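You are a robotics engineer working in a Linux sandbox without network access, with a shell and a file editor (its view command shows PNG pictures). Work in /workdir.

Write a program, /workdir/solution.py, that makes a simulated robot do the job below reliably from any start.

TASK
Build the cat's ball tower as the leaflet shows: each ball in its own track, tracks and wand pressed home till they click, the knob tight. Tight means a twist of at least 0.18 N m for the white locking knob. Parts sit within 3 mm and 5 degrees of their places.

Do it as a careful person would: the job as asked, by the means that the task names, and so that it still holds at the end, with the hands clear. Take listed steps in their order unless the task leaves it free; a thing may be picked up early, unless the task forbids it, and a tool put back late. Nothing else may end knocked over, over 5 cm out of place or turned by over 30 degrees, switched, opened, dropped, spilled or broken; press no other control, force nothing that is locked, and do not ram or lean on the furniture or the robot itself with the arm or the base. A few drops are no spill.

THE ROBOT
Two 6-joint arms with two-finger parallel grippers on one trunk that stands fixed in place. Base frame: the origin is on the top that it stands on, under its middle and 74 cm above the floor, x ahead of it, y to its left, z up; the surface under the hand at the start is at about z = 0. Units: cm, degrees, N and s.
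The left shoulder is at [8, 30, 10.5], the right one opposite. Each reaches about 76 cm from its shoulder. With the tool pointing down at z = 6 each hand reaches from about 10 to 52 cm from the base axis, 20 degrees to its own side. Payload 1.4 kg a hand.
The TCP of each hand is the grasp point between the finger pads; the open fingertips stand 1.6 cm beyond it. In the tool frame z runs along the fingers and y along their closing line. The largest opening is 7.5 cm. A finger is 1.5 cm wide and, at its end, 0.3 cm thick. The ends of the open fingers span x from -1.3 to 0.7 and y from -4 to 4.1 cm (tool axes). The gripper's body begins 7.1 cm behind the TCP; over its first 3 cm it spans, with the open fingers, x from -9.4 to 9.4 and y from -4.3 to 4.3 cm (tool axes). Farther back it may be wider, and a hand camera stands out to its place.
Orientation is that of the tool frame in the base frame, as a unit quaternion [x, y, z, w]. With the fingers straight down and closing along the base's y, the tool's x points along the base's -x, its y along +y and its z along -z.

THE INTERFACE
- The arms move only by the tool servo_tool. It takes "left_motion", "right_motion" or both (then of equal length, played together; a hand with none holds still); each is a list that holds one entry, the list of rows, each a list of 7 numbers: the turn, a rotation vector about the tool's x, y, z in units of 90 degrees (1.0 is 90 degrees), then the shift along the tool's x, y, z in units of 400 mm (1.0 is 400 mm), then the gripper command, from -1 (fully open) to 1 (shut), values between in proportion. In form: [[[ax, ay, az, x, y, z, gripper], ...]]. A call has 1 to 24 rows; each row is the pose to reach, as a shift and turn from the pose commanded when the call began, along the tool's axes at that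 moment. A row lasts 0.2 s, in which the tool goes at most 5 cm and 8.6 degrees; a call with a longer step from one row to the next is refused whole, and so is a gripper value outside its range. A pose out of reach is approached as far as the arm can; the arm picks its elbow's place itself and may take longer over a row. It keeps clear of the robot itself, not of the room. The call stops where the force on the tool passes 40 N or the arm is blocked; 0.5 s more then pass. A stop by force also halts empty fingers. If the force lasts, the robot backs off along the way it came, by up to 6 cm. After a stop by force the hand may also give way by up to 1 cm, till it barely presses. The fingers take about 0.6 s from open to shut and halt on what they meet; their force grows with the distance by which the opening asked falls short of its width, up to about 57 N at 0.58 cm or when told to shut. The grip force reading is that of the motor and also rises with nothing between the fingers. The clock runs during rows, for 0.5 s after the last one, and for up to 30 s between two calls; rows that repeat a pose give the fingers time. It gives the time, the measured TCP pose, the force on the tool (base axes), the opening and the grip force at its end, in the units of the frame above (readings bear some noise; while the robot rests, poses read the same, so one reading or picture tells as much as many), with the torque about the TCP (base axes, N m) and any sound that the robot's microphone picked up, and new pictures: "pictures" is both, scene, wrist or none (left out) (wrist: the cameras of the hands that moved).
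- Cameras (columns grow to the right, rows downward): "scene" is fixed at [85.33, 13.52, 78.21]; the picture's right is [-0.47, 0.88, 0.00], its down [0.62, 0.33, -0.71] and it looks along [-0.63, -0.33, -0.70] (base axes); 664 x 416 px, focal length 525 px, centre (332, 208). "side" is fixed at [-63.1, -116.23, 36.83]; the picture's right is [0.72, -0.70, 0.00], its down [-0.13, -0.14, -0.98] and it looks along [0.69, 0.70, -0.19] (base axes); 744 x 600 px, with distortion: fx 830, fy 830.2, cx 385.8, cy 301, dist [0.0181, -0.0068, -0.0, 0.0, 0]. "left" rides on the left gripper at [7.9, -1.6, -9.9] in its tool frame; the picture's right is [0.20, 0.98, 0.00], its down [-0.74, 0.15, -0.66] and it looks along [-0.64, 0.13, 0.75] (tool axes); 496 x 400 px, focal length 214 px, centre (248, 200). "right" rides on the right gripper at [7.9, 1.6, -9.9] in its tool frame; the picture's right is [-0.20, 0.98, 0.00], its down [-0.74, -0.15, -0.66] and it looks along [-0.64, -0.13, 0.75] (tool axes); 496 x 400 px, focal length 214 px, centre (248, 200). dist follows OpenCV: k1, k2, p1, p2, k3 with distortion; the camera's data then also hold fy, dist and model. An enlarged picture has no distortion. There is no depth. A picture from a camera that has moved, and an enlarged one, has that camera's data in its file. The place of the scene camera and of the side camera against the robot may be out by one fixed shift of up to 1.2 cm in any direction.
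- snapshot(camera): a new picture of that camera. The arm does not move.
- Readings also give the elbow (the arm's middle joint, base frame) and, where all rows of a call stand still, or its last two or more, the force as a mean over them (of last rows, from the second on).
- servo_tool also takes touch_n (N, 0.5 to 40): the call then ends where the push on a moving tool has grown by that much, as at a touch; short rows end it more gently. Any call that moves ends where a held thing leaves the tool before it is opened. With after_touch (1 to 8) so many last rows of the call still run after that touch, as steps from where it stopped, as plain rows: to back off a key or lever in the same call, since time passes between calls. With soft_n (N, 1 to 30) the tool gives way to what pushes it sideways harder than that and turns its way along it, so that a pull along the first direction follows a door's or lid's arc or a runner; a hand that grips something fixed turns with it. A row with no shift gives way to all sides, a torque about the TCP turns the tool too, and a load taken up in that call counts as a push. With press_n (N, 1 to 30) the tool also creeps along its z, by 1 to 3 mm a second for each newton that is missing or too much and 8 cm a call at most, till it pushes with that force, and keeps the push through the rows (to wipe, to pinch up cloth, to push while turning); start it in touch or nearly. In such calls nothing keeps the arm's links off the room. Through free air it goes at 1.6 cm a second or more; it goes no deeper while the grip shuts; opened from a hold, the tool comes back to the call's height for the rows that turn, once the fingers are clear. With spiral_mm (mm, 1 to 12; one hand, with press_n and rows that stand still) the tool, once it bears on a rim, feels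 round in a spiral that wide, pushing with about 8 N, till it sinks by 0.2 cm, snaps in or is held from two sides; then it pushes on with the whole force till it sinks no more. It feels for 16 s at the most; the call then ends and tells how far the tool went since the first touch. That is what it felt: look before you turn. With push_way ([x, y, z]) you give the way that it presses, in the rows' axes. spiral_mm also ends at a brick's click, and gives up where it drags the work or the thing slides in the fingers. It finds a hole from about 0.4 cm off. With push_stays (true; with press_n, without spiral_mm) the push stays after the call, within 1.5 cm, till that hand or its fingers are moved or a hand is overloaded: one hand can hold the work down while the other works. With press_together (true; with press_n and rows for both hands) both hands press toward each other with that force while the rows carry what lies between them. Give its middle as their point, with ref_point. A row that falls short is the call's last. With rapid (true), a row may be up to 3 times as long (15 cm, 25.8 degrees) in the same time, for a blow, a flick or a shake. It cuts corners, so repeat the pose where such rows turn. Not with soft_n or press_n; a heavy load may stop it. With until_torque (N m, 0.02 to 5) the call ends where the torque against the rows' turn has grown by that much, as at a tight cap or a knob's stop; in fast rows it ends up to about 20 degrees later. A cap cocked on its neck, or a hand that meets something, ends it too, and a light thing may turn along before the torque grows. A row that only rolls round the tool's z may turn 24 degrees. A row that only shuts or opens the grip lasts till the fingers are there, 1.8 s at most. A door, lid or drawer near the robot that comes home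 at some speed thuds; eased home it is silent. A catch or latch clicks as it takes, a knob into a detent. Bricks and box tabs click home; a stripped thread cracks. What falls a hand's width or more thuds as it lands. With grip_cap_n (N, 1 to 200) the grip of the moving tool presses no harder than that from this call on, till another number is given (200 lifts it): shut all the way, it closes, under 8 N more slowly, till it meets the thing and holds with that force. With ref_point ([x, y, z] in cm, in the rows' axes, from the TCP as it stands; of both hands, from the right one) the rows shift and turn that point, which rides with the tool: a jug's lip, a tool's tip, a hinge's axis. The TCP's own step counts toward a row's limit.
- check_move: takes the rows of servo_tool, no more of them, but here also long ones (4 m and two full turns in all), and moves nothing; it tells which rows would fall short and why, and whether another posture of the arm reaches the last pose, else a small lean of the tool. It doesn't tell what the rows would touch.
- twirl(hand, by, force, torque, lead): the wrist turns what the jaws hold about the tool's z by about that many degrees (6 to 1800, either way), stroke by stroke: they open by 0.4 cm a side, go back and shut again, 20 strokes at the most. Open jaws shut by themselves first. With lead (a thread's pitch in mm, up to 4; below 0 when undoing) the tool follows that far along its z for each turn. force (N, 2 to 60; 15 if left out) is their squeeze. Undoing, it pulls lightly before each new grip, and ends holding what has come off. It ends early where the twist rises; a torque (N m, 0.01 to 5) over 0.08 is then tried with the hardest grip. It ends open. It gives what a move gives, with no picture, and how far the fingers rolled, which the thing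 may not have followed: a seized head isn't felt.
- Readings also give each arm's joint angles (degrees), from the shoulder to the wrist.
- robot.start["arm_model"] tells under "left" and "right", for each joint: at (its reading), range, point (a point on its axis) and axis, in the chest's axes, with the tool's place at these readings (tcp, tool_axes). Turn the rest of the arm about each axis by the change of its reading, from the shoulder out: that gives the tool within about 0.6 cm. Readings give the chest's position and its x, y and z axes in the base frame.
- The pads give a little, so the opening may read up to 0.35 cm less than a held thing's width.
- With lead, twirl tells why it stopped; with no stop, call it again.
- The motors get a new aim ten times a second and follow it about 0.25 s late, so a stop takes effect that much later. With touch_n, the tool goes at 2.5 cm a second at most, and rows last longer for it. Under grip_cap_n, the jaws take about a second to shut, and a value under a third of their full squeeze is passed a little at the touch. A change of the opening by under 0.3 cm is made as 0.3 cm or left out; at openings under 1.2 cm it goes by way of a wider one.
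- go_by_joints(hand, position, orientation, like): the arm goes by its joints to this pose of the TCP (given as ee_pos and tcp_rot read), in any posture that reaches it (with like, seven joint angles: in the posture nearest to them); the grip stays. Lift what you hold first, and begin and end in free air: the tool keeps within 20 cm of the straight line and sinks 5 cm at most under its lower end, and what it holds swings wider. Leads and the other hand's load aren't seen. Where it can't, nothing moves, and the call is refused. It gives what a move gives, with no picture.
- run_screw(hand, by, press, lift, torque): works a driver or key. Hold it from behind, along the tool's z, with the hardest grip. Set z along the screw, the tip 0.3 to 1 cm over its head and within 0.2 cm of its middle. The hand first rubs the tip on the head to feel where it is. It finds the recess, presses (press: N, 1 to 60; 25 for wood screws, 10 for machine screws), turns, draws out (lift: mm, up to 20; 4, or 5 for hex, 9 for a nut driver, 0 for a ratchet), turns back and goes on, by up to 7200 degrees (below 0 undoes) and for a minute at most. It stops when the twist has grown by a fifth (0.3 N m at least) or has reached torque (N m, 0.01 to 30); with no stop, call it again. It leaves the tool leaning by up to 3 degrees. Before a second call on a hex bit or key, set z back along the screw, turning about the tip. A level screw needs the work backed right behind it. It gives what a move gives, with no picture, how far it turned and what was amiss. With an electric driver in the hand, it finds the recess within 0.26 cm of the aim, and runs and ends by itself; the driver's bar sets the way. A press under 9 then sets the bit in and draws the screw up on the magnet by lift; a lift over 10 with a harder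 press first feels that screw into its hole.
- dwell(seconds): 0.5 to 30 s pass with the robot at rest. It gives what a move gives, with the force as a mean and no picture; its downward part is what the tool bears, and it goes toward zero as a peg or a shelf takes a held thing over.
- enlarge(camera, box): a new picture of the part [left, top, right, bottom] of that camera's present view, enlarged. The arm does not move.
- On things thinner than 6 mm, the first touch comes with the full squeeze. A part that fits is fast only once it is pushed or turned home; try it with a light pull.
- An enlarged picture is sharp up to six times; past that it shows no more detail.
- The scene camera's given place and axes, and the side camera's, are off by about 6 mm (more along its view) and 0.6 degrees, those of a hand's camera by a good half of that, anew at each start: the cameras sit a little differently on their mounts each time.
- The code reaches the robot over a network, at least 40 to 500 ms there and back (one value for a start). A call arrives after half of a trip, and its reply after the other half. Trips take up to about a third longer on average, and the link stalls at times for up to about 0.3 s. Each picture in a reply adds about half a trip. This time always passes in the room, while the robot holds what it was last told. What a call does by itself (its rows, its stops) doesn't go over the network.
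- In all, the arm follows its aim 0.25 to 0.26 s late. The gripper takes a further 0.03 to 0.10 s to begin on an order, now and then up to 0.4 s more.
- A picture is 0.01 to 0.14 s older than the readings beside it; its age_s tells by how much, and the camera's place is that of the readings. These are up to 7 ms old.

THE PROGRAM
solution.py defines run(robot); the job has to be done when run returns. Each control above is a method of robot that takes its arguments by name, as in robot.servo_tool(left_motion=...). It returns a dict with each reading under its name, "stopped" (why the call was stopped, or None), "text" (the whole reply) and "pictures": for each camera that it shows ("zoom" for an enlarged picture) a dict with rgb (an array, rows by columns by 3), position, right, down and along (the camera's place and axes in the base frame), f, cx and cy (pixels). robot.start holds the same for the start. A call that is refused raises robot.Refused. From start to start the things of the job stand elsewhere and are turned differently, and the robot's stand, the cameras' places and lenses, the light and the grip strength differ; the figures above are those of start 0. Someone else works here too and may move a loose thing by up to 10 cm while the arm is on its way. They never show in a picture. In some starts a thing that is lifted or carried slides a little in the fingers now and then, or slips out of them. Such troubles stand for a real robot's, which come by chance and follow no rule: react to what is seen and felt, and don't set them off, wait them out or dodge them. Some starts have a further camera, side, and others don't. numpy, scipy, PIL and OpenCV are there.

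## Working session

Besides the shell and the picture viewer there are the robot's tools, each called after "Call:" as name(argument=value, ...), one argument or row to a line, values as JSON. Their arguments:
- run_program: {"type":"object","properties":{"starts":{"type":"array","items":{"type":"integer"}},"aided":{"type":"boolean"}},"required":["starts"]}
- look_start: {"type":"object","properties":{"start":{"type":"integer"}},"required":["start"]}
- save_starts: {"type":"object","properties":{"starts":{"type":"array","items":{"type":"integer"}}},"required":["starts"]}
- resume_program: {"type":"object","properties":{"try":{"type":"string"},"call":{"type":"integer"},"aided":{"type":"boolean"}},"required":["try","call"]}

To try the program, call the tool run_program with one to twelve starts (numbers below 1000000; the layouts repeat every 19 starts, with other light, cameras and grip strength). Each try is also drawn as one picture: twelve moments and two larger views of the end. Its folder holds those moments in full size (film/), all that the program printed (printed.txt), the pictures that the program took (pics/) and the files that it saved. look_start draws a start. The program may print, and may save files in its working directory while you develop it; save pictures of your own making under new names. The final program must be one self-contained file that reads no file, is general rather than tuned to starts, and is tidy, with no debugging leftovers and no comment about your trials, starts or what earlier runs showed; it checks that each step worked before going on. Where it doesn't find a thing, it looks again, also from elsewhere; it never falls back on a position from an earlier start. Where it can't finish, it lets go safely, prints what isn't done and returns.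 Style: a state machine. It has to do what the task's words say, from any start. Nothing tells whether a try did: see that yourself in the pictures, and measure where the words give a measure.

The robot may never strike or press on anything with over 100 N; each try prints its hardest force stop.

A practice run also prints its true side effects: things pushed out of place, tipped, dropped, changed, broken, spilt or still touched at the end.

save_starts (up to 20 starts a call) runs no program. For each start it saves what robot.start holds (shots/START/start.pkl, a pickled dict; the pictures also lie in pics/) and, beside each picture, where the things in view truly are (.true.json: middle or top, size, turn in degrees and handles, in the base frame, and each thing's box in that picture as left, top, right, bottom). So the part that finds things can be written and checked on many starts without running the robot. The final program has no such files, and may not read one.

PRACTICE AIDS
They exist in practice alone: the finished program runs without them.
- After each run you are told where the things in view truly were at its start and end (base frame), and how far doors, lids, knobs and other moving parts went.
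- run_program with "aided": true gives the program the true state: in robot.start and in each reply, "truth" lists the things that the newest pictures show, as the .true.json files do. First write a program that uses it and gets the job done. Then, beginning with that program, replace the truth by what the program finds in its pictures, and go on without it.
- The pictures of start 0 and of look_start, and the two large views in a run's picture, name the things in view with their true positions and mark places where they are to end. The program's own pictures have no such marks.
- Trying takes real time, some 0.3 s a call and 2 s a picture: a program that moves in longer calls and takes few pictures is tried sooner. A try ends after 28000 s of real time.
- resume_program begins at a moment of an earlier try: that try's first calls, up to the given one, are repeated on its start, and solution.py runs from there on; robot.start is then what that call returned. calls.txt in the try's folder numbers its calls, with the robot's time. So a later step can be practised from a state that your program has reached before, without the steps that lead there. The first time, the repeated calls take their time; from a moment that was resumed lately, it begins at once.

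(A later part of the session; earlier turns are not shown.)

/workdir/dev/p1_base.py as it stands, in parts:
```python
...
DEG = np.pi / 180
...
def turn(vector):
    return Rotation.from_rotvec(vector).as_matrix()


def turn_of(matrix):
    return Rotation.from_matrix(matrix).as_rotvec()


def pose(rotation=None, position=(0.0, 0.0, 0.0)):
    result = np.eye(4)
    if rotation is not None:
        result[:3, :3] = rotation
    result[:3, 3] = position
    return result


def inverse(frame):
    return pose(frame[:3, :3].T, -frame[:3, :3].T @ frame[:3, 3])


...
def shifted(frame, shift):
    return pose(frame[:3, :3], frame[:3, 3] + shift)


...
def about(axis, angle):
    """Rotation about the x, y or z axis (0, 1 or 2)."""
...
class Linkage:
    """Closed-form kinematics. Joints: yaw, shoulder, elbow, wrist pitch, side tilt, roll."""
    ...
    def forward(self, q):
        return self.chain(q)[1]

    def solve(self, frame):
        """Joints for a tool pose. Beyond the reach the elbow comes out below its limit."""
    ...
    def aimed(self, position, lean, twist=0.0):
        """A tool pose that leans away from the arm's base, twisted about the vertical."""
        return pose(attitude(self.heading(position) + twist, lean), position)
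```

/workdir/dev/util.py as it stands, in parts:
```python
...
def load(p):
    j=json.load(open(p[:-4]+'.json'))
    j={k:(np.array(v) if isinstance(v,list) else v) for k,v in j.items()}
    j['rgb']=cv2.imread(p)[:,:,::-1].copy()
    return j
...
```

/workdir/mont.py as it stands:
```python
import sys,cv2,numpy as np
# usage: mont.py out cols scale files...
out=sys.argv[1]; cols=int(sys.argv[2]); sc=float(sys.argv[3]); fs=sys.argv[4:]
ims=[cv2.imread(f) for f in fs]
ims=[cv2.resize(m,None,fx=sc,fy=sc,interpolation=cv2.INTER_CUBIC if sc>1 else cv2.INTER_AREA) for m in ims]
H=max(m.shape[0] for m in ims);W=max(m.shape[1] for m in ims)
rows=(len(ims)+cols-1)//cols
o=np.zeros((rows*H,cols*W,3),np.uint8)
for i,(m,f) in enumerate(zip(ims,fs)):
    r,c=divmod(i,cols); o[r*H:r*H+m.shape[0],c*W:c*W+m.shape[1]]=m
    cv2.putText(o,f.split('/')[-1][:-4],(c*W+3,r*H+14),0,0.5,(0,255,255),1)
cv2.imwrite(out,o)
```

```bash
cd /workdir/dev; cat > an1.py <<'E'
import pickle,numpy as np,sys
np.set_printoptions(precision=2,suppress=True,linewidth=220,floatmode='fixed',sign=' ')
for l in pickle.load(open(f'../runs/{sys.argv[1]}/log.pkl','rb')):
    d=np.degrees
    print(l['tag'].ljust(5),'dq',d(l['q1']-l['q0']),'over',d(l['qa']-l['q1'])*np.sign(l['lag']),'rev',''.join('R' if x else '.' for x in l['lag']*l['lag0']<0),'creep',d(l['qb']-l['qa'])*np.sign(l['lag']),l['pb'])
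E
python an1.py 006_start9
```

```text
up    dq [ 0.47 -5.55  1.56 -2.03 -0.70 -0.98] over [-0.07 -0.61  0.02 -0.13 -0.08 -0.13] rev ...... creep [ 0.03  0.02  0.03  0.01 -0.00  0.09] [-0.03  0.00 -0.34]
far   dq [ -0.45 -19.06  23.08  -7.78  -0.08  -0.04] over [ 0.07  0.15 -0.20  0.02  0.03  0.04] rev R..... creep [ 0.02 -0.03  0.06 -0.02 -0.00  0.02] [ 0.05 -0.06  0.11]
far   dq [-0.41  0.12  0.14  0.00  0.03  0.06] over [-0.12 -0.15  0.42  0.30  0.12 -0.00] rev .R...R creep [ 0.03 -0.02  0.05  0.02  0.00  0.08] [-0.06  0.01 -0.13]
big   dq [-1.19  0.26 -1.15  0.72  0.60 -2.09] over [ 0.04 -0.18  0.41  0.52  0.21 -0.01] rev ..RRRR creep [ 0.02  0.02  0.05  0.02  0.00  0.02] [-0.06  0.04  0.27]
again dq [ 0.05  0.15  0.45 -0.55 -0.21  0.01] over [ 0.19  0.01  0.11  0.18 -0.09  0.12] rev R.RRR. creep [ 0.02 -0.03  0.07  0.05  0.00 -0.02] [ 0.03  0.12 -0.07]
down  dq [-0.21 -0.09  2.21 -2.05 -0.08  0.10] over [ 0.37 -0.11  0.17  0.34  0.10 -0.12] rev RR...R creep [ 0.03  0.02  0.04  0.02  0.00  0.08] [ 0.07 -0.22 -0.13]
big   dq [-1.03 -1.44 -0.49  3.67  1.72  0.82] over [-0.12 -0.31  0.15  0.34  0.06 -0.27] rev ..RRR. creep [ 0.00  0.06  0.02 -0.04  0.00  0.00] [-0.04  0.05 -0.03]
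again dq [-0.12 -0.25  0.16 -0.30 -0.07  0.27] over [-0.05  0.10  0.21  0.42  0.15 -0.00] rev ..RRR. creep [ 0.00  0.02  0.02  0.00 -0.00 -0.00] [ 0.08 -0.03 -0.06]
down  dq [-0.05  0.04  2.12 -1.85  0.15  0.00] over [ 0.02  0.17  0.12  0.02  0.07  0.17] rev ....R. creep [ 0.02 -0.00  0.02  0.02  0.00 -0.02] [-0.04  0.01  0.01]
big   dq [ 3.45 -0.23 -1.49  0.08 -6.01  3.30] over [ 0.02 -0.11  0.07  0.48 -0.32 -0.31] rev R.RRR. creep [ 0.02 -0.03  0.33  0.09  0.14  0.24] [-0.07  0.06  0.12]
again dq [-0.04 -0.13  0.41 -0.56 -0.18  0.07] over [ 0.08  0.15  0.19  0.20  0.06 -0.06] rev ..RR.. creep [ 0.02  0.02  0.02 -0.00  0.00  0.02] [-0.01  0.02 -0.02]
down  dq [-0.10  0.10  2.13 -2.08  0.07  0.04] over [ 0.24  0.07 -0.27  0.20  0.06  0.08] rev RR..R. creep [-0.00 -0.02  0.07  0.05 -0.00  0.00] [ 0.19 -0.09  0.06]
big   dq [-2.22  6.37 -9.89  5.73  4.55 -3.61] over [-0.39 -0.21  0.10  0.55 -0.42 -0.36] rev ..RR.R creep [ 0.02  0.02  0.05  0.03  0.00  0.02] [-0.20  0.10  0.16]
again dq [-0.38  0.19  0.15 -0.57  0.42 -0.35] over [-0.02 -0.06  0.12  0.50  0.10  0.10] rev ..RR.. creep [ 0.07  0.08 -0.04 -0.07  0.01  0.07] [ 0.15 -0.01 -0.06]
down  dq [ 0.06 -0.14  2.33 -1.86 -0.11  0.17] over [ 0.23  0.08  0.10  0.01  0.16  0.10] rev RR..RR creep [-0.00  0.02  0.05  0.03 -0.00 -0.00] [-0.05  0.08 -0.02]
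big   dq [-0.47 -6.11  4.28  0.41  0.84  0.69] over [ 0.18 -0.59 -0.10  0.50  0.11 -0.36] rev R..RR. creep [ 0.18  0.01  0.02  0.00  0.13 -0.06] [-0.15 -0.12 -0.19]
again dq [ 0.36 -0.57  0.08 -0.50 -0.24  0.42] over [ 0.04 -0.11  0.05  0.34  0.02  0.10] rev R..RR. creep [-0.00  0.02  0.02  0.00 -0.00 -0.00] [ 0.12  0.02 -0.07]
down  dq [-0.04 -0.19  2.30 -1.94  0.02 -0.10] over [ 0.24  0.23  0.08  0.25 -0.02  0.07] rev R....R creep [ 0.00  0.04  0.07  0.02 -0.00  0.00] [ 0.04 -0.11  0.05]
big   dq [ 3.35  3.14 -5.60  2.41 -3.17  1.88] over [ 0.21 -0.29  0.31  0.55 -0.02  0.07] rev RRRR.R creep [ 0.01  0.02  0.07  0.05 -0.01 -0.10] [-0.12  0.11  0.29]
again dq [-0.22  0.27  0.39 -0.59 -0.02  0.03] over [ 0.12  0.14 -0.20  0.00  0.19  0.08] rev R.RR.. creep [ 0.02 -0.03  0.07  0.05 -0.00 -0.02] [ 0.08 -0.11  0.00]
down  dq [ 0.14 -0.23  2.52 -2.23  0.19 -0.06] over [ 0.16 -0.14  0.37  0.46  0.15  0.08] rev RR..RR creep [ 0.02  0.02  0.05  0.02 -0.00 -0.02] [ 0.04  0.13 -0.24]
big   dq [-3.20  2.33 -7.16  4.84  1.02 -4.25] over [ 0.27 -0.35  0.11  0.28  0.10 -0.29] rev RRRR.. creep [ 0.06  0.05  0.11  0.06  0.12  0.05] [-0.09 -0.08  0.23]
again dq [ 0.34  0.30  0.21 -0.34 -0.22 -0.23] over [ 0.14 -0.04  0.15  0.18  0.05 -0.34] rev R.RRR. creep [ 0.07  0.07 -0.01 -0.04  0.13 -0.06] [ 0.01  0.08 -0.08]
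down  dq [-0.20 -0.22  2.34 -2.16  0.18 -0.40] over [ 0.25 -0.05 -0.31 -0.09  0.28  0.59] rev RR..R. creep [ 0.02  0.00  0.02  0.02  0.00  0.02] [ 0.09 -0.10  0.10]
big   dq [ 3.72 -2.47 -0.03  4.02  2.12  5.21] over [ 0.15 -0.62  0.10 -0.08 -0.19 -0.19] rev R..R.R creep [ 0.02  0.07  0.09 -0.03 -0.00  0.02] [ 0.01  0.01 -0.32]
again dq [-0.17 -0.55 -0.19  0.10  0.19  0.17] over [ 0.16 -0.29  0.23  0.24 -0.07 -0.03] rev R.R... creep [ 0.00 -0.05  0.12  0.07  0.00 -0.00] [ 0.03 -0.10  0.01]
down  dq [ 0.16 -0.54  2.85 -2.61  0.07  0.03] over [ 0.30 -0.13 -0.29 -0.10 -0.02  0.32] rev R.RR.. creep [-0.02  0.36  0.26  0.25  0.10 -0.01] [ 0.05  0.18  0.11]
big   dq [-3.58 -0.94  1.10  1.19  0.98 -3.67] over [-0.24  0.19  0.27  0.08 -0.25 -0.34] rev R..R.R creep [ 0.07  0.15  0.17 -0.13  0.12  0.06] [-0.17  0.06 -0.04]
again dq [-0.16  0.33 -0.43  0.05  0.12 -0.27] over [ 0.14 -0.08  0.09  0.12 -0.08  0.14] rev .RR... creep [ 0.02 -0.06 -0.00 -0.06  0.01  0.02] [-0.00 -0.11  0.09]
down  dq [ 0.16  0.01  2.48 -2.33  0.07  0.16] over [ 0.17 -0.06  0.08  0.52  0.25 -0.03] rev R.RR.R creep [ 0.02  0.06 -0.01 -0.06 -0.01  0.02] [ 0.17  0.15 -0.04]
big   dq [ 0.27  2.82 -3.29 -0.65 -4.85 -0.22] over [-0.14 -0.14  0.31 -0.40  0.18 -0.17] rev ..R.RR creep [ 0.02  0.04  0.07 -0.03  0.00 -0.02] [-0.04 -0.10  0.21]
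again dq [ 0.12  0.09  0.38 -0.43  0.18 -0.19] over [-0.11  0.19 -0.29 -0.29  0.04 -0.22] rev ..R.R. creep [ 0.03 -0.03  0.10  0.07  0.00  0.08] [-0.01 -0.02  0.01]
down  dq [ 0.08 -0.21  2.52 -2.50 -0.04 -0.13] over [ 0.01 -0.14  0.50  0.45  0.19 -0.09] rev .R..R. creep [ 0.03 -0.02  0.08 -0.02 -0.00  0.08] [-0.06 -0.04 -0.32]
big   dq [ 2.32 -4.83  1.21  1.02  1.42  0.55] over [-0.08 -0.30 -0.25  0.40  0.17 -0.39] rev ...RRR creep [-0.05 -0.06 -0.04  0.09  0.12 -0.04] [-0.07 -0.01 -0.03]
again dq [ 0.12 -0.36  0.28 -0.49 -0.29  0.43] over [ 0.14  0.11  0.13  0.25  0.10 -0.20] rev ...RR. creep [ 0.09  0.02  0.05  0.02  0.13  0.08] [ 0.04  0.03 -0.02]
down  dq [-0.23  0.06  2.17 -2.00  0.23  0.13] over [ 0.26  0.05 -0.08 -0.02  0.27 -0.11] rev RR..R. creep [-0.00 -0.02  0.07  0.05 -0.00  0.00] [ 0.02 -0.05 -0.01]
big   dq [-2.26 -0.09 -3.53  7.42  2.79 -0.36] over [-0.28  0.31 -0.24 -0.35 -0.28 -0.25] rev .RRR.R creep [ 0.04 -0.00  0.07  0.07 -0.00 -0.08] [ 0.03  0.05  0.04]
again dq [-0.24  0.30 -0.17  0.29  0.28 -0.33] over [ 0.19 -0.14  0.16  0.35  0.09 -0.14] rev .R.... creep [-0.00  0.02  0.05  0.02 -0.00 -0.00] [-0.09 -0.04  0.14]
down  dq [ 0.19 -0.01  2.60 -2.65 -0.09 -0.14] over [ 0.24  0.07 -0.32  0.05  0.04 -0.11] rev R.RRR. creep [ 0.04  0.02  0.10  0.11 -0.00  0.08] [ 0.16  0.11  0.05]
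big   dq [-1.12 -0.64 -2.08  0.16 -0.35 -2.68] over [ 0.12 -0.38 -0.22  0.19  0.02 -0.08] rev RRRR.. creep [ 0.04  0.08  0.02 -0.02 -0.00 -0.08] [-0.13 -0.06 -0.20]
again dq [ 0.16 -0.30 -0.20 -0.17  0.01 -0.16] over [ 0.15 -0.30  0.26  0.06 -0.02  0.09] rev R..R.. creep [ 0.03  0.04  0.03  0.05 -0.01  0.08] [ 0.18  0.07  0.02]
down  dq [-0.18 -0.40  2.71 -2.16 -0.04  0.18] over [ 0.26  0.33  0.32  0.12 -0.06 -0.04] rev R.R..R creep [ 0.02  0.02  0.02 -0.00 -0.00 -0.02] [-0.11 -0.11 -0.00]
big   dq [ 1.65  5.35 -4.23  2.82 -2.11  3.62] over [ 0.19 -0.35  0.17  0.23  0.21 -0.12] rev RRRR.. creep [ 0.02  0.02  0.07  0.05  0.00  0.02] [-0.04  0.03  0.24]
again dq [-0.21  0.32  0.24 -0.28  0.21  0.10] over [ 0.20  0.07  0.19  0.30  0.04 -0.15] rev R.RRR. creep [ 0.01  0.08 -0.03 -0.06 -0.01  0.10] [ 0.04 -0.09 -0.14]
down  dq [ 0.21 -0.17  2.14 -2.03 -0.03  0.05] over [ 0.13 -0.07 -0.16 -0.04  0.36  0.08] rev RR.... creep [ 0.02  0.02  0.05  0.02 -0.00  0.02] [ 0.04  0.18  0.02]
```

```bash
cd /workdir/dev; cat > p2_arm.py <<'E'


# ---------------------------------------------------------------- one arm

class Arm:
    """Moves one hand. Each joint trails its command by a dead band, which the rows make up for."""

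    def __init__(self, robot, hand):
        self.robot, self.hand = robot, hand
        self.link = Linkage(robot.start["arm_model"][hand], np.array(robot.start["chest position"]))
        self.band = np.radians([0.33, 0.72, 0.83, 0.63, 0.53, 0.45])
        self.lag = np.zeros(6)
        self.opening = 7.5
        self.note(robot.start)

    def note(self, reply):
        value = lambda name: reply[f"{self.hand}_{name}"]
        self.frame = pose(Rotation.from_quat(value("tcp_rot")).as_matrix(), value("ee_pos"))
        self.joints = self.link.solve(self.frame)
        self.gap, self.force = value("finger_gap"), np.array(value("ft_force"))
        return reply

    def rows(self, commands, openings):
        """Rows for joint commands, the first of which is in force now; long steps are split."""
        frames = [self.link.forward(q) for q in commands]
        result = []
        for index, opening in enumerate(openings):
            step = inverse(frames[index]) @ frames[index + 1]
            count = 1 + int(max(np.linalg.norm(step[:3, 3]) / 4.5, np.linalg.norm(turn_of(step[:3, :3])) / (7.5 * DEG)))
            for share in np.arange(1, count + 1) / count:
                result.append((self.link.forward(commands[index] + share * (commands[index + 1] - commands[index])), opening))
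        return frames[0], result

    def send(self, origin, rows, **options):
        while True:
            part, rows = rows[:24], rows[24:]
            steps = [(inverse(origin) @ frame, opening) for frame, opening in part]
            motion = [[float(v) for v in (*turn_of(step[:3, :3]) / (90 * DEG), *step[:3, 3] / 40, 1 - opening / 3.75)]
                      for step, opening in steps]
            reply = self.note(self.robot.servo_tool(**{f"{self.hand}_motion": [motion]}, **options))
            self.opening, origin = part[-1][1], part[-1][0]
            if reply["stopped"] or not rows:
                return reply

    def follow(self, frames, opening=None, rest=2, **options):
        """Goes through the poses, with each joint's command led by its dead band."""
        start, start_lag = self.joints, self.lag
        anchor, lag, commands = start, start_lag, [start + start_lag]
        for frame in frames:
            goal = self.link.solve(frame)
            moved = np.abs(goal - anchor) > np.where((goal - anchor) * lag > 0, 0.02, 0.12) * DEG
            anchor = np.where(moved, goal, anchor)
            lag = np.where(moved, np.sign(goal - commands[-1] + lag) * self.band, lag)
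            commands.append(anchor + lag)
        commands += [commands[-1]] * rest
        opening = self.opening if opening is None else opening
        reply = self.send(*self.rows(commands, [opening] * (len(commands) - 1)), **options)
        self.lag = lag
        return reply

    def line(self, start, goal, pace):
        """Poses from one to the other, round the arm's base, a pace (cm) apart."""
        ends = []
        for frame in (start, goal):
            heading = self.link.heading(frame[:3, 3])
            ends.append((np.array([heading, self.link.radius(frame[:3, 3]), frame[2, 3]]), about(2, -heading) @ frame[:3, :3]))
        (first, attitude_first), (last, attitude_last) = ends
        change, twist = last - first, turn_of(attitude_first.T @ attitude_last)
        length = max(np.linalg.norm(change * [max(first[1], last[1]), 1, 1]), 25 * np.linalg.norm(twist))
        count = 1 + int(length / pace)
        frames = []
        for share in np.arange(1, count + 1) / count:
            heading, radius, height = first + share * change
            place = np.r_[self.link.base + radius * np.array([np.cos(heading), np.sin(heading)]), height]
            frames.append(pose(about(2, heading) @ attitude_first @ turn(share * twist), place))
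        return frames

    def go(self, goal, pace=2.0, **options):
        return self.follow(self.line(self.frame, goal, pace), **options)

    def settle(self, goal, pace=1.0, within=0.1, **options):
        for _ in range(3):
            reply = self.go(goal, pace, **options)
            if reply["stopped"] or np.linalg.norm(self.frame[:3, 3] - goal[:3, 3]) < within:
                break
        return reply

    def grip(self, opening, rows=4, **options):
        here = self.link.forward(self.joints + self.lag)
        return self.send(here, [(here, opening)] * rows, **options)
E
cat > xlog.py <<'E'

import pickle
np.set_printoptions(precision=2,suppress=True,linewidth=200)
class Spy:
    def __init__(s,robot):
        s.r=robot; s.start=robot.start; s.Refused=robot.Refused; s.log=[]; s.n=0; s.tag=''; s.state=dict(robot.start); s.truth={}
        s.take(robot.start)
    def take(s,r):
        for t in r.get('truth',[]): s.truth[t['name']]=t
    def __getattr__(s,name):
        def call(**k):
            r=getattr(s.r,name)(**k); s.n+=1; s.take(r)
            s.state.update(r)
            s.log.append(dict(n=s.n,name=name,tag=s.tag,args=k,rep={a:b for a,b in r.items() if a!='pictures'},state={a:b for a,b in s.state.items() if a not in('pictures','text','truth','arm_model')}))
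            return r
        return call
    def save(s): pickle.dump(s.log,open('log.pkl','wb'))
def extra(r):
    return ' | '.join(l for l in r['text'].split('\n') if not l.startswith(('left_','right_','clock','chest','right joints','left joints')))
E
cat > x2.py <<'E'

def run(robot):
    R=Spy(robot)
    try: main(R)
    finally: R.save()
def main(R):
    a=Arm(R,'right'); L=a.link
    def show(tag,r): print(R.n,tag,a.frame[:3,3],np.degrees(turn_of(a.frame[:3,:3]@L.aimed(a.frame[:3,3],0)[:3,:3].T)),'F',a.force,'M',r['right_moment'],'gap',a.gap,r['right_grasp_force'],extra(r))
    def T(n): return [t for k,t in R.truth.items() if n in k][0]
    def C(n): return np.array(T(n)['centre'])
    def look(tag):
        R.tag=tag; R.snapshot(camera='right'); R.tag=''
    def tr(*ns): print('    ',[(n,T(n)['centre'],T(n)['tilt']) for n in ns])
    def at(p,z,lean=0,twist=0): return L.aimed(np.r_[p[:2],z],lean*DEG,twist*DEG)
    def over(p,z,lean=0):
        a.go(at(a.frame[:3,3],z,lean)); a.go(at(p,z,lean),3)
    def pick(n,z,lean,op,up):
        over(C(n),14,lean); a.settle(at(C(n),z+6,lean),opening=op); look('pre '+n)
        a.settle(at(C(n),z+6,lean)); a.settle(at(C(n),z,lean),.8); look('around '+n)
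        show('grip '+n,a.grip(0,5,grip_cap_n=30)); look('gripped '+n); a.go(at(C(n),up,lean),1); look('lifted '+n); tr(n)
    def ball(n,r,z):
        pick(n,2.9,0,5,14)
        over(C('foot'),14); look('foot'); f=C('foot'); h=L.heading(f)
        p=f[:2]+r*np.array([np.cos(h+np.pi),np.sin(h+np.pi)]); 
        a.settle(at(p,z+4)); look('ballhover'); p=p+(p-C(n)[:2]); show('hover',a.settle(at(p,z+1.2),.6)); look('balllow'); tr(n,'foot')
        show('open',a.grip(4.2)); a.go(at(p,14),1); look('ballin'); tr(n,'foot')
    def track(n,zs,lean=0):
        pick(n,.4+4.0,lean,6,14.5)
        over(C('foot'),14.5+(zs>5)*1.5,lean); look('foot'); p=C('foot')
        a.settle(at(p,zs+4+2.2+(zs>5)*0,lean)); 
        for k in range(3):
            look('hover '+n); e=C('foot')-C(n); e[2]=zs+1.5-T(n)['foot_top_z'][0]; tr(n,'foot')
            if np.abs(e[:2]).max()<.05 and k: break
            a.go(at(a.frame[:3,3]+e,a.frame[2,3]+e[2],lean),.5)
        P=a.frame.copy()
        for k in range(1,10):
            r=a.follow([shifted(P,[0,0,-.3*k])]); show('down',r); look('down'); tr(n,'foot')
            if r['stopped'] or 'click' in r['text']: break
        else:
            for f in(10,20,30):
                r=a.grip(0,10,press_n=f); show(f'press {f}',r); look('pressed'); tr(n,'foot')
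                if 'click' in r['text']: break
        show('open',a.grip(6)); a.go(at(p,15.5,6),1); look('after'); tr(n,'foot')
    ball('yellow',6.8,.7+1.75+.7)
    track('teal',4.9)
    ball('pink',5.6,4.9+.4+1.75+.7)
    track('orange',9.5,4)
    ball('green',4.4,9.5+.4+1.75+.7)
E
cat p1_base.py p2_arm.py xlog.py x2.py > ../solution.py
```

```text
(no output)
```

Call:
run_program(
  starts=[7],
  aided=true,
)

```text
start 7: the program ran to its end; ended at 220 s after 170 calls; force stops 2, the hardest at 41 N; side effects: none; picture: runs/007_start7/film.png
truly, at the start (base frame, cm): purple track foot middle [27.8, -25.6, 3.0], turned 47.0 degrees; yellow track ball middle [20.8, -55.8, 2.2], turned -88.0 degrees; pink track ball middle [21.1, -63.8, 2.2], turned -88.0 degrees; green track ball middle [20.5, -47.8, 2.2], turned -88.0 degrees; blue track cover middle [32.9, 14.7, 1.3], turned -72.0 degrees; teal track middle [23.7, 1.7, 3.2], turned -72.0 degrees; orange track middle [34.1, -50.3, 4.1], turned -88.0 degrees; white locking knob middle [30.1, -63.5, 1.7], turned -88.0 degrees; red teaser wand middle [39.6, -63.6, 5.2], turned -88.0 degrees; ball tower leaflet middle [58.5, -29.6, 13.3], turned -91.0 degrees; purple t-shirt middle [59.2, 23.8, 4.4], its own corners (two of the hem, then the upper outer ends) [[49.8, 23.0, 0.3], [60.2, 25.6, 0.2], [51.1, 10.9, 1.2], [52.3, 29.7, 0.1]], the middle of its top edge [70.2, 20.6, 0.5], 12% lying open; white track tray middle [27.3, 6.6, 0.6], turned -72.0 degrees; grey ball tray middle [30.3, -55.4, 0.9], turned -88.0 degrees
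truly, at the end (base frame, cm): purple track foot middle [18.0, -18.6, 3.0], turned 64.0 degrees; yellow track ball middle [11.9, -21.8, 2.5], turned 15.0 degrees; pink track ball middle [13.0, -16.1, 7.1], turned -20.0 degrees; green track ball middle [15.2, -23.6, 7.1], turned -45.0 degrees; blue track cover middle [32.9, 14.8, 1.3], turned -73.0 degrees; teal track middle [18.0, -18.6, 7.7], turned -103.0 degrees; orange track middle [37.5, -22.9, 3.0], turned 170.0 degrees; white locking knob middle [30.1, -63.5, 1.7], turned -88.0 degrees; red teaser wand middle [39.6, -63.7, 5.2], turned -88.0 degrees; purple t-shirt middle [59.2, 23.8, 4.4], its own corners (two of the hem, then the upper outer ends) [[49.8, 23.0, 0.3], [60.2, 25.6, 0.2], [51.1, 10.9, 1.2], [52.3, 29.7, 0.1]], the middle of its top edge [70.2, 20.6, 0.5], 12% lying open; white track tray middle [27.3, 6.8, 0.6], turned -73.0 degrees; grey ball tray middle [30.3, -55.5, 0.9], turned -88.0 degrees; ball tower leaflet middle [58.5, -29.6, 13.3], turned -91.0 degrees
 0)]
     [('orange', [25.0, -21.4, 13.9], 6), ('foot', [18.1, -18.9, 3.0], 0)]
     [('orange', [25.0, -21.2, 14.0], 7), ('foot', [18.1, -18.9, 3.0], 0)]
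127 down [ 23.91 -20.51  16.65] [  2.04 -11.08   2.24] F [12.5 -2.2 16.1] M [-0.06, 0.31, -0.12] gap 1.06 29.5 stops so far: 1, the hardest at 41 N
     [('orange', [24.9, -20.9, 14.1], 8), ('foot', [18.0, -18.6, 3.0], 0)]
129 down [ 23.91 -20.42  16.29] [  1.57 -10.5    2.49] F [11.2 -5.5 22.1] M [0.06, 0.75, -0.17] gap 1.06 30.1 stops so far: 1, the hardest at 41 N
     [('orange', [25.0, -20.8, 13.9], 7), ('foot', [18.0, -18.6, 3.0], 0)]
131 down [ 23.94 -20.45  16.18] [  1.39 -10.29   2.58] F [12.7 -2.2 27.1] M [0.03, 0.83, 0.01] gap 1.06 29.6 stops so far: 1, the hardest at 41 N
     [('orange', [25.1, -20.8, 13.9], 6), ('foot', [18.0, -18.6, 3.0], 0)]
133 down [ 24.17 -20.33  15.88] [  1.47 -10.64   2.5 ] F [12.9 -2.6 30.4] M [0.29, 0.99, 0.06] gap 1.09 30.0 stops so far: 1, the hardest at 41 N
     [('orange', [25.2, -20.7, 13.6], 3), ('foot', [18.0, -18.6, 3.0], 0)]
135 down [ 24.28 -20.39  15.57] [  1.94 -11.22   2.43] F [13.  -1.7 33.4] M [0.29, 0.94, -0.01] gap 1.12 32.4 stops so far: 1, the hardest at 41 N
     [('orange', [25.4, -20.7, 13.3], 1), ('foot', [18.0, -18.6, 3.0], 0)]
137 down [ 24.81 -20.43  16.16] [  2.24 -13.28   2.77] F [ 1.5 -1.6  6.9] M [0.24, 0.41, -0.01] gap 1.12 32.3 stops so far: 2, the hardest at 41 N | stopped in row 3 (right hand): the force on the tool passed its limit at 40 N (the readings are from after the stop); the commanded pose is now the measured one
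     [('orange', [25.4, -20.7, 13.3], 1), ('foot', [18.0, -18.6, 3.0], 0)]
139 open [ 24.92 -20.57  16.23] [  2.01 -13.57   3.02] F [-0.3  0.3  0.5] M [0.02, -0.04, 0.01] gap 5.95 0.1 stops so far: 2, the hardest at 41 N
     [('orange', [37.5, -22.9, 3.0], 136), ('foot', [18.0, -18.6, 3.0], 0)]
153 grip green [ 21.21 -47.29   2.89] [ 2.31 -2.68 -2.16] F [-0.3  0.4  3.8] M [0.04, 0.12, 0.0] gap 3.36 27.4 stops so far: 2, the hardest at 41 N
     [('green', [23.3, -45.5, 12.8], 18)]
166 hover [ 13.9  -21.77  13.67] [ 0.5  -0.29 -0.02] F [-1.5  0.1 -3.8] M [-0.11, 0.02, 0.06] gap 3.36 28.3 stops so far: 2, the hardest at 41 N
     [('green', [14.1, -22.1, 12.6], 18), ('foot', [18.0, -18.6, 3.0], 0)]
168 open [ 13.92 -21.72  13.72] [ 0.54 -0.39 -0.37] F [ 0.4 -0.1 -3.7] M [-0.06, -0.02, 0.09] gap 4.16 0.1 stops so far: 2, the hardest at 41 N
     [('green', [15.2, -23.6, 7.1], 112), ('foot', [18.0, -18.6, 3.0], 0)]
```

```bash
cd /workdir; head -90 runs/007_start7/printed.txt | cut -c1-260
```

```text
14 grip yellow [ 20.89 -55.92   2.82] [ 0.18 -0.37 -0.13] F [-3.6  6.8 -0.2] M [-0.06, -0.09, 0.05] gap 3.36 27.5 
     [('yellow', [22.8, -53.7, 13.3], 15)]
26 hover [ 21.13 -26.93   4.68] [ 0.22  0.14 -0.33] F [-0.9  0.9  2.6] M [-0.07, 0.07, 0.09] gap 3.36 28.1 right hand out of reach, approached as far as the arm can: row 1 (row 1: the arm would meet the robot's body; short by 0.4 cm and 0.0 degrees)
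     [('yellow', [21.2, -26.8, 4.2], 16), ('foot', [27.8, -25.6, 3.0], 0)]
28 open [ 21.14 -26.94   4.61] [ 0.22  0.14 -0.29] F [0.4 0.9 2.3] M [-0.07, 0.07, 0.04] gap 4.16 0.1 
     [('yellow', [21.2, -26.8, 2.5], 16), ('foot', [27.8, -25.6, 3.0], 0)]
44 grip teal [22.65  1.86  6.03] [ 1.95  2.52 -1.33] F [ 0.5 -1.9 28.7] M [0.32, 0.82, -0.07] gap 3.94 26.2 
     [('teal', [25.6, 1.9, 4.3], 2)]
     [('teal', [27.8, -25.6, 7.7], 1), ('foot', [27.8, -25.6, 3.0], 0)]
     [('teal', [27.8, -25.6, 7.7], 0), ('foot', [27.8, -25.6, 3.0], 0)]
57 down [ 26.97 -26.02  11.29] [-0.46  1.22  0.96] F [ 3.2  1.1 10.2] M [0.18, 0.19, 0.14] gap 2.43 28.8 
     [('teal', [27.8, -25.6, 7.7], 0), ('foot', [27.8, -25.6, 3.0], 0)]
59 down [ 26.97 -26.02  11.17] [-0.47  1.34  0.85] F [-2.6  1.9 15.5] M [0.22, 0.01, 0.12] gap 2.43 28.5 
     [('teal', [27.8, -25.6, 7.7], 0), ('foot', [27.8, -25.6, 3.0], 0)]
61 down [ 26.96 -26.01  11.12] [-0.47  1.34  0.81] F [-3.2 -0.3 19.7] M [0.27, -0.1, 0.14] gap 2.43 28.6 
     [('teal', [27.8, -25.6, 7.7], 0), ('foot', [27.8, -25.6, 3.0], 0)]
63 down [ 26.89 -26.02  10.89] [-0.53  1.91  0.81] F [-0.7  1.4 26.7] M [0.2, -0.05, 0.12] gap 2.43 28.2 
     [('teal', [27.8, -25.6, 7.7], 0), ('foot', [27.8, -25.6, 3.0], 0)]
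65 down [ 26.83 -26.05  10.7 ] [-0.68  2.35  0.85] F [-2.4  1.3 32.4] M [0.16, -0.01, 0.15] gap 2.43 28.6 
     [('teal', [27.8, -25.6, 7.7], 0), ('foot', [27.8, -25.6, 3.0], 0)]
67 down [ 26.85 -25.97  11.2 ] [-0.27  1.59  0.77] F [0.9 0.4 6.9] M [0.07, 0.12, 0.07] gap 2.46 29.7 stops so far: 1, the hardest at 41 N | stopped in row 3 (right hand): the force on the tool passed its limit at 41 N (the readings are from after the stop); t
     [('teal', [27.8, -25.6, 7.7], 0), ('foot', [27.8, -25.6, 3.0], 0)]
69 open [ 26.81 -25.94  11.11] [-0.31  2.04  0.67] F [-1.2  0.1  2.5] M [0.01, 0.06, 0.02] gap 6.05 0.1 stops so far: 1, the hardest at 41 N
     [('teal', [27.8, -25.6, 7.7], 0), ('foot', [27.8, -25.6, 3.0], 0)]
84 grip pink [ 21.12 -63.76   2.63] [ 0.    0.   -0.14] F [ 2.7 -6.1  0.7] M [-0.08, -0.08, 0.08] gap 3.36 27.9 stops so far: 1, the hardest at 41 N
     [('pink', [23.4, -63.2, 13.1], 31)]
94 hover [ 21.53 -26.91   8.88] [0.1  0.13 0.34] F [5.  2.4 2.6] M [-0.09, 0.09, -0.06] gap 3.36 27.6 stops so far: 1, the hardest at 41 N
     [('pink', [22.3, -26.6, 8.7], 30), ('foot', [27.8, -25.6, 3.0], 0)]
96 open [ 21.51 -26.92   8.88] [0.09 0.24 0.36] F [3.9 1.5 1.3] M [-0.09, 0.06, -0.09] gap 4.16 0.1 stops so far: 1, the hardest at 41 N
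     [('pink', [22.3, -26.6, 7.1], 30), ('foot', [27.8, -25.6, 3.0], 0)]
111 grip orange [ 33.59 -50.9    5.88] [-4.11 -3.22  1.22] F [-3.7  1.2 27.5] M [0.05, 0.22, -0.07] gap 1.09 26.3 stops so far: 1, the hardest at 41 N
     [('orange', [35.5, -49.6, 7.2], 3)]
     [('orange', [25.2, -22.2, 13.2], 3), ('foot', [18.1, -19.0, 3.0], 0)]
     [('orange', [25.0, -21.4, 13.9], 6), ('foot', [18.1, -18.9, 3.0], 0)]
     [('orange', [25.0, -21.2, 14.0], 7), ('foot', [18.1, -18.9, 3.0], 0)]
127 down [ 23.91 -20.51  16.65] [  2.04 -11.08   2.24] F [12.5 -2.2 16.1] M [-0.06, 0.31, -0.12] gap 1.06 29.5 stops so far: 1, the hardest at 41 N
     [('orange', [24.9, -20.9, 14.1], 8), ('foot', [18.0, -18.6, 3.0], 0)]
129 down [ 23.91 -20.42  16.29] [  1.57 -10.5    2.49] F [11.2 -5.5 22.1] M [0.06, 0.75, -0.17] gap 1.06 30.1 stops so far: 1, the hardest at 41 N
     [('orange', [25.0, -20.8, 13.9], 7), ('foot', [18.0, -18.6, 3.0], 0)]
131 down [ 23.94 -20.45  16.18] [  1.39 -10.29   2.58] F [12.7 -2.2 27.1] M [0.03, 0.83, 0.01] gap 1.06 29.6 stops so far: 1, the hardest at 41 N
     [('orange', [25.1, -20.8, 13.9], 6), ('foot', [18.0, -18.6, 3.0], 0)]
133 down [ 24.17 -20.33  15.88] [  1.47 -10.64   2.5 ] F [12.9 -2.6 30.4] M [0.29, 0.99, 0.06] gap 1.09 30.0 stops so far: 1, the hardest at 41 N
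     [('orange', [25.2, -20.7, 13.6], 3), ('foot', [18.0, -18.6, 3.0], 0)]
135 down [ 24.28 -20.39  15.57] [  1.94 -11.22   2.43] F [13.  -1.7 33.4] M [0.29, 0.94, -0.01] gap 1.12 32.4 stops so far: 1, the hardest at 41 N
     [('orange', [25.4, -20.7, 13.3], 1), ('foot', [18.0, -18.6, 3.0], 0)]
137 down [ 24.81 -20.43  16.16] [  2.24 -13.28   2.77] F [ 1.5 -1.6  6.9] M [0.24, 0.41, -0.01] gap 1.12 32.3 stops so far: 2, the hardest at 41 N | stopped in row 3 (right hand): the force on the tool passed its limit at 40 N (the readings are from after the 
     [('orange', [25.4, -20.7, 13.3], 1), ('foot', [18.0, -18.6, 3.0], 0)]
139 open [ 24.92 -20.57  16.23] [  2.01 -13.57   3.02] F [-0.3  0.3  0.5] M [0.02, -0.04, 0.01] gap 5.95 0.1 stops so far: 2, the hardest at 41 N
     [('orange', [37.5, -22.9, 3.0], 136), ('foot', [18.0, -18.6, 3.0], 0)]
153 grip green [ 21.21 -47.29   2.89] [ 2.31 -2.68 -2.16] F [-0.3  0.4  3.8] M [0.04, 0.12, 0.0] gap 3.36 27.4 stops so far: 2, the hardest at 41 N
     [('green', [23.3, -45.5, 12.8], 18)]
166 hover [ 13.9  -21.77  13.67] [ 0.5  -0.29 -0.02] F [-1.5  0.1 -3.8] M [-0.11, 0.02, 0.06] gap 3.36 28.3 stops so far: 2, the hardest at 41 N
     [('green', [14.1, -22.1, 12.6], 18), ('foot', [18.0, -18.6, 3.0], 0)]
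168 open [ 13.92 -21.72  13.72] [ 0.54 -0.39 -0.37] F [ 0.4 -0.1 -3.7] M [-0.06, -0.02, 0.09] gap 4.16 0.1 stops so far: 2, the hardest at 41 N
     [('green', [15.2, -23.6, 7.1], 112), ('foot', [18.0, -18.6, 3.0], 0)]
```

View /workdir/runs/007_start7/film.png

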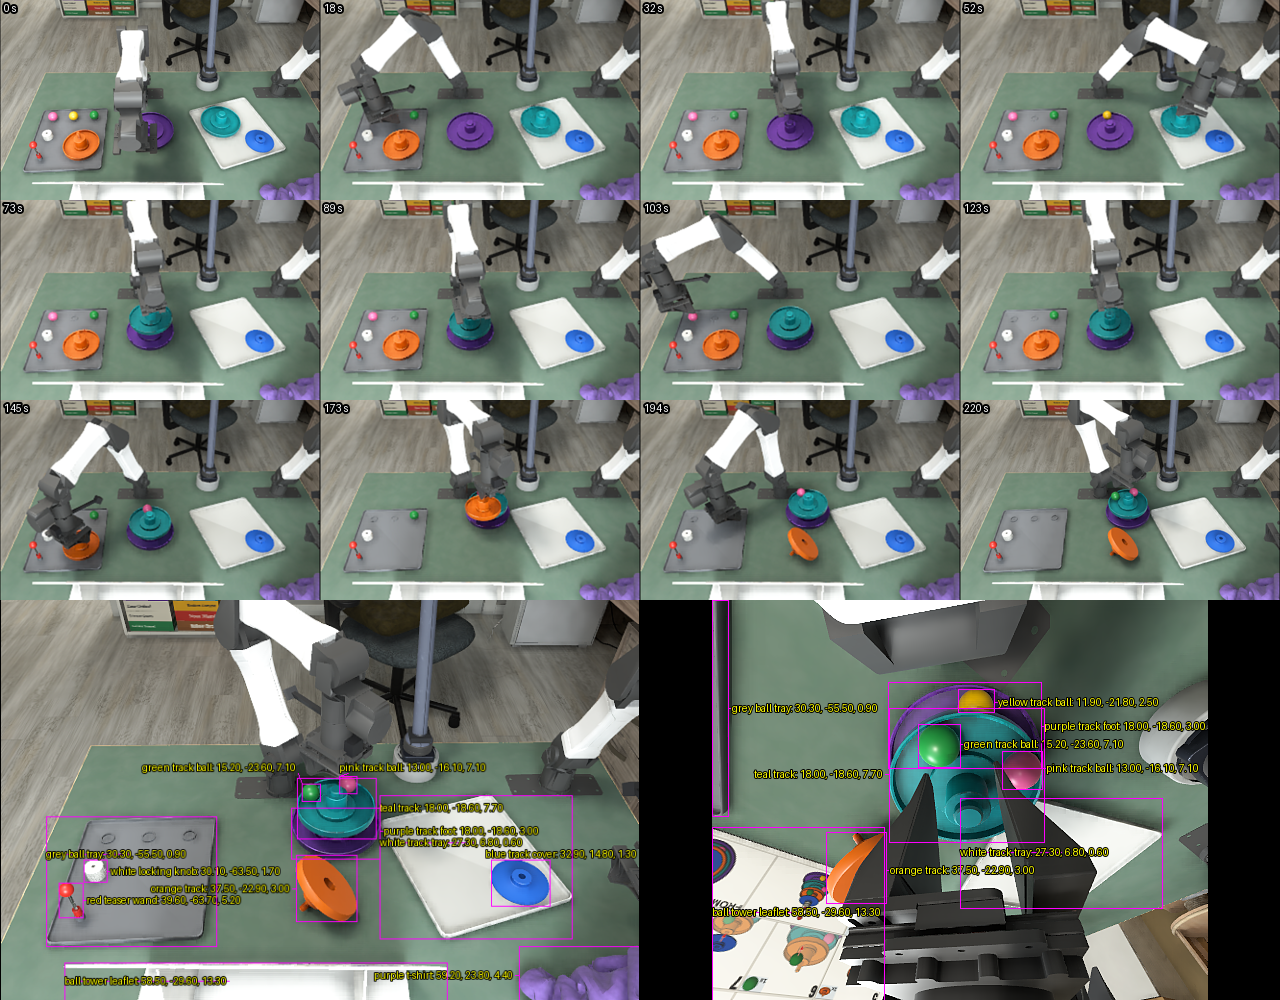

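```bash
cd /workdir; cat > dev/showlog.py <<'E'
import pickle,sys,numpy as np
def extra(t): return ' | '.join(l for l in t.split('\n') if not l.startswith(('left_','right_','clock','chest','right joints','left joints','stops so')))
L=pickle.load(open(f'/workdir/runs/{sys.argv[1]}/log.pkl','rb'))
a,b=int(sys.argv[2]),int(sys.argv[3]); h=sys.argv[4] if len(sys.argv)>4 else 'right'; names=sys.argv[5:]
for l in L:
    if a<=l['n']<=b:
        s=l['state']; tr=[(t['name'].split()[0],t['centre'],t['tilt']) for t in l['rep'].get('truth',[]) if any(n in t['name'] for n in names)]
        if l['name'] in('snapshot','enlarge'): print(l['n'],l['name'],l['tag'],tr)
        else: print(l['n'],l['name'],l['tag'],s['clock'],s[h+'_ee_pos'],'F',s[h+'_ft_force'],'M',s[h+'_moment'],s[h+'_finger_gap'],s[h+'_grasp_force'],{k:v for k,v in l['args'].items() if 'motion' not in k},extra(l['rep'].get('text',''))[:400],tr)
E
python dev/showlog.py 007_start7 36 58 right teal; python - <<'E'
import pickle
for l in pickle.load(open('/workdir/runs/007_start7/log.pkl','rb')):
    t=l['rep'].get('text','')
    if 'sound' in t or 'click' in t or 'thud' in t or 'heard' in t: print(l['n'],[x for x in t.split('\n') if not x.startswith(('left','right_','chest'))],l['rep'].keys())
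E
ls runs/007_start7/pics | grep png | tr '\n' ' '
```

```text
36 snapshot pre teal [('teal', [23.7, 1.7, 3.2], 0)]
37 servo_tool  52.1 [23.66, 1.67, 10.08] F [1.1, 0.0, -4.6] M [0.07, 0.03, 0.08] 5.95 0.1 {}  [('teal', [23.7, 1.7, 3.2], 0)]
38 servo_tool  53.3 [23.72, 1.81, 10.7] F [1.5, 0.2, -1.9] M [-0.05, 0.08, 0.08] 5.95 0.0 {}  [('teal', [23.7, 1.7, 3.2], 0)]
39 servo_tool  54.7 [23.78, 1.71, 10.66] F [-5.2, -6.6, -4.2] M [0.04, -0.05, 0.06] 5.95 0.1 {}  [('teal', [23.7, 1.7, 3.2], 0)]
40 servo_tool  57.3 [23.5, 1.61, 6.59] F [4.9, 4.2, 15.2] M [0.07, 0.44, -0.04] 5.95 0.1 {}  [('teal', [23.7, 1.7, 3.2], 0)]
41 servo_tool  58.8 [23.63, 1.48, 6.39] F [0.8, -1.1, 20.5] M [0.19, 0.56, -0.08] 5.95 0.1 {}  [('teal', [23.6, 1.7, 3.2], 0)]
42 servo_tool  60.4 [23.46, 1.55, 5.99] F [0.6, -3.8, 27.5] M [0.38, 0.75, -0.16] 5.95 0.1 {}  [('teal', [23.6, 1.7, 3.2], 0)]
43 snapshot around teal [('teal', [23.6, 1.7, 3.2], 0)]
44 servo_tool  65.1 [22.65, 1.86, 6.03] F [0.5, -1.9, 28.7] M [0.32, 0.82, -0.07] 3.94 26.2 {'grip_cap_n': 30}  [('teal', [23.6, 1.7, 3.2], 0)]
45 snapshot gripped teal [('teal', [23.6, 1.7, 3.2], 0)]
46 servo_tool  68.1 [24.5, 2.45, 8.56] F [-0.3, 0.2, -1.2] M [0.01, 0.01, 0.02] 2.43 26.4 {} stopped in row 9 (right hand): the held thing left the tool; the commanded pose is now the measured one [('teal', [25.6, 1.9, 4.3], 2)]
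47 snapshot lifted teal [('teal', [25.6, 1.9, 4.3], 2)]
48 servo_tool  69.4 [24.65, 2.44, 12.72] F [-4.9, -4.4, -4.4] M [0.02, -0.12, -0.04] 2.43 26.2 {} right hand out of reach, approached as far as the arm can: row 3 (row 3: joint 4 at its end (1 is at the shoulder); short by 1.2 cm and 1.0 degrees) [('teal', [25.4, 2.3, 8.4], 3)]
49 servo_tool  72.8 [27.43, -25.9, 14.9] F [4.7, 2.8, 2.2] M [-0.09, -0.05, 0.02] 2.43 26.7 {}  [('teal', [28.3, -25.4, 10.9], 4)]
50 snapshot foot [('teal', [28.3, -25.4, 10.9], 4)]
51 servo_tool  75.2 [27.33, -25.5, 12.44] F [3.9, -1.0, 16.3] M [-0.04, 0.12, 0.09] 2.43 28.2 {}  [('teal', [28.0, -25.3, 8.7], 1)]
52 servo_tool  76.6 [27.6, -25.12, 12.01] F [0.1, -0.4, 20.4] M [-0.08, 0.11, -0.03] 2.43 29.4 {}  [('teal', [28.2, -25.0, 8.5], 8)]
53 servo_tool  78.0 [26.99, -25.93, 11.19] F [-1.2, 0.4, 20.2] M [0.36, -0.02, -0.04] 2.43 29.2 {} heard: snap [('teal', [27.8, -25.6, 7.7], 1)]
54 snapshot hover teal [('teal', [27.8, -25.6, 7.7], 1)]
55 servo_tool  79.9 [26.99, -26.03, 11.34] F [2.3, 0.8, 2.9] M [0.19, 0.16, 0.13] 2.43 28.9 {}  [('teal', [27.8, -25.6, 7.7], 0)]
56 snapshot hover teal [('teal', [27.8, -25.6, 7.7], 0)]
57 servo_tool  81.2 [26.97, -26.02, 11.29] F [3.2, 1.1, 10.2] M [0.18, 0.19, 0.14] 2.43 28.8 {}  [('teal', [27.8, -25.6, 7.7], 0)]
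58 snapshot down [('teal', [27.8, -25.6, 7.7], 0)]
53 ['clock: 78.0', "right joints allow a turn about the tool's z of: [120.0, -120.0]", 'heard: snap'] dict_keys(['stopped', 'text', 'clock', 'left_ee_pos', 'left_tcp_rot', 'left_ft_force', 'left_mean force', 'left_moment', 'left_finger_gap', 'left_grasp_force', 'left_joint angles', 'left_elbow', 'right_ee_pos', 'right_tcp_rot', 'right_ft_force', 'right_mean force', 'right_moment', 'right_finger_gap', 'right_grasp_force', 'right_joint angles', 'right_elbow', "right joints allow a turn about the tool's z of", 'chest position', 'chest axes', 'heard', 'truth'])
000_left.png 000_right.png 000_scene.png 000_side.png 007_right.png 016_right.png 018_right.png 021_right.png 024_right.png 028_right.png 032_right.png 036_right.png 043_right.png 052_right.png 055_right.png 057_right.png 061_right.png 066_right.png 068_right.png 070_right.png 072_right.png 075_right.png 077_right.png 079_right.png 081_right.png 085_right.png 092_right.png 100_right.png 102_right.png 104_right.png 108_right.png 112_right.png 114_right.png 118_right.png 125_right.png 132_right.png 134_right.png 137_right.png 140_right.png 145_right.png 147_right.png 149_right.png 152_right.png 154_right.png 157_right.png 159_right.png 161_right.png 163_right.png 166_right.png 172_right.png 179_right.png 181_right.png 183_right.png 187_right.png 191_right.png 195_right.png 199_right.png 
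```

```bash
cd /workdir; P=runs/007_start7/pics; python mont.py pics/m.png 3 1 $P/016_right.png $P/032_right.png $P/043_right.png $P/052_right.png $P/061_right.png $P/125_right.png $P/132_right.png $P/140_right.png $P/112_right.png
```

```text
(no output)
```

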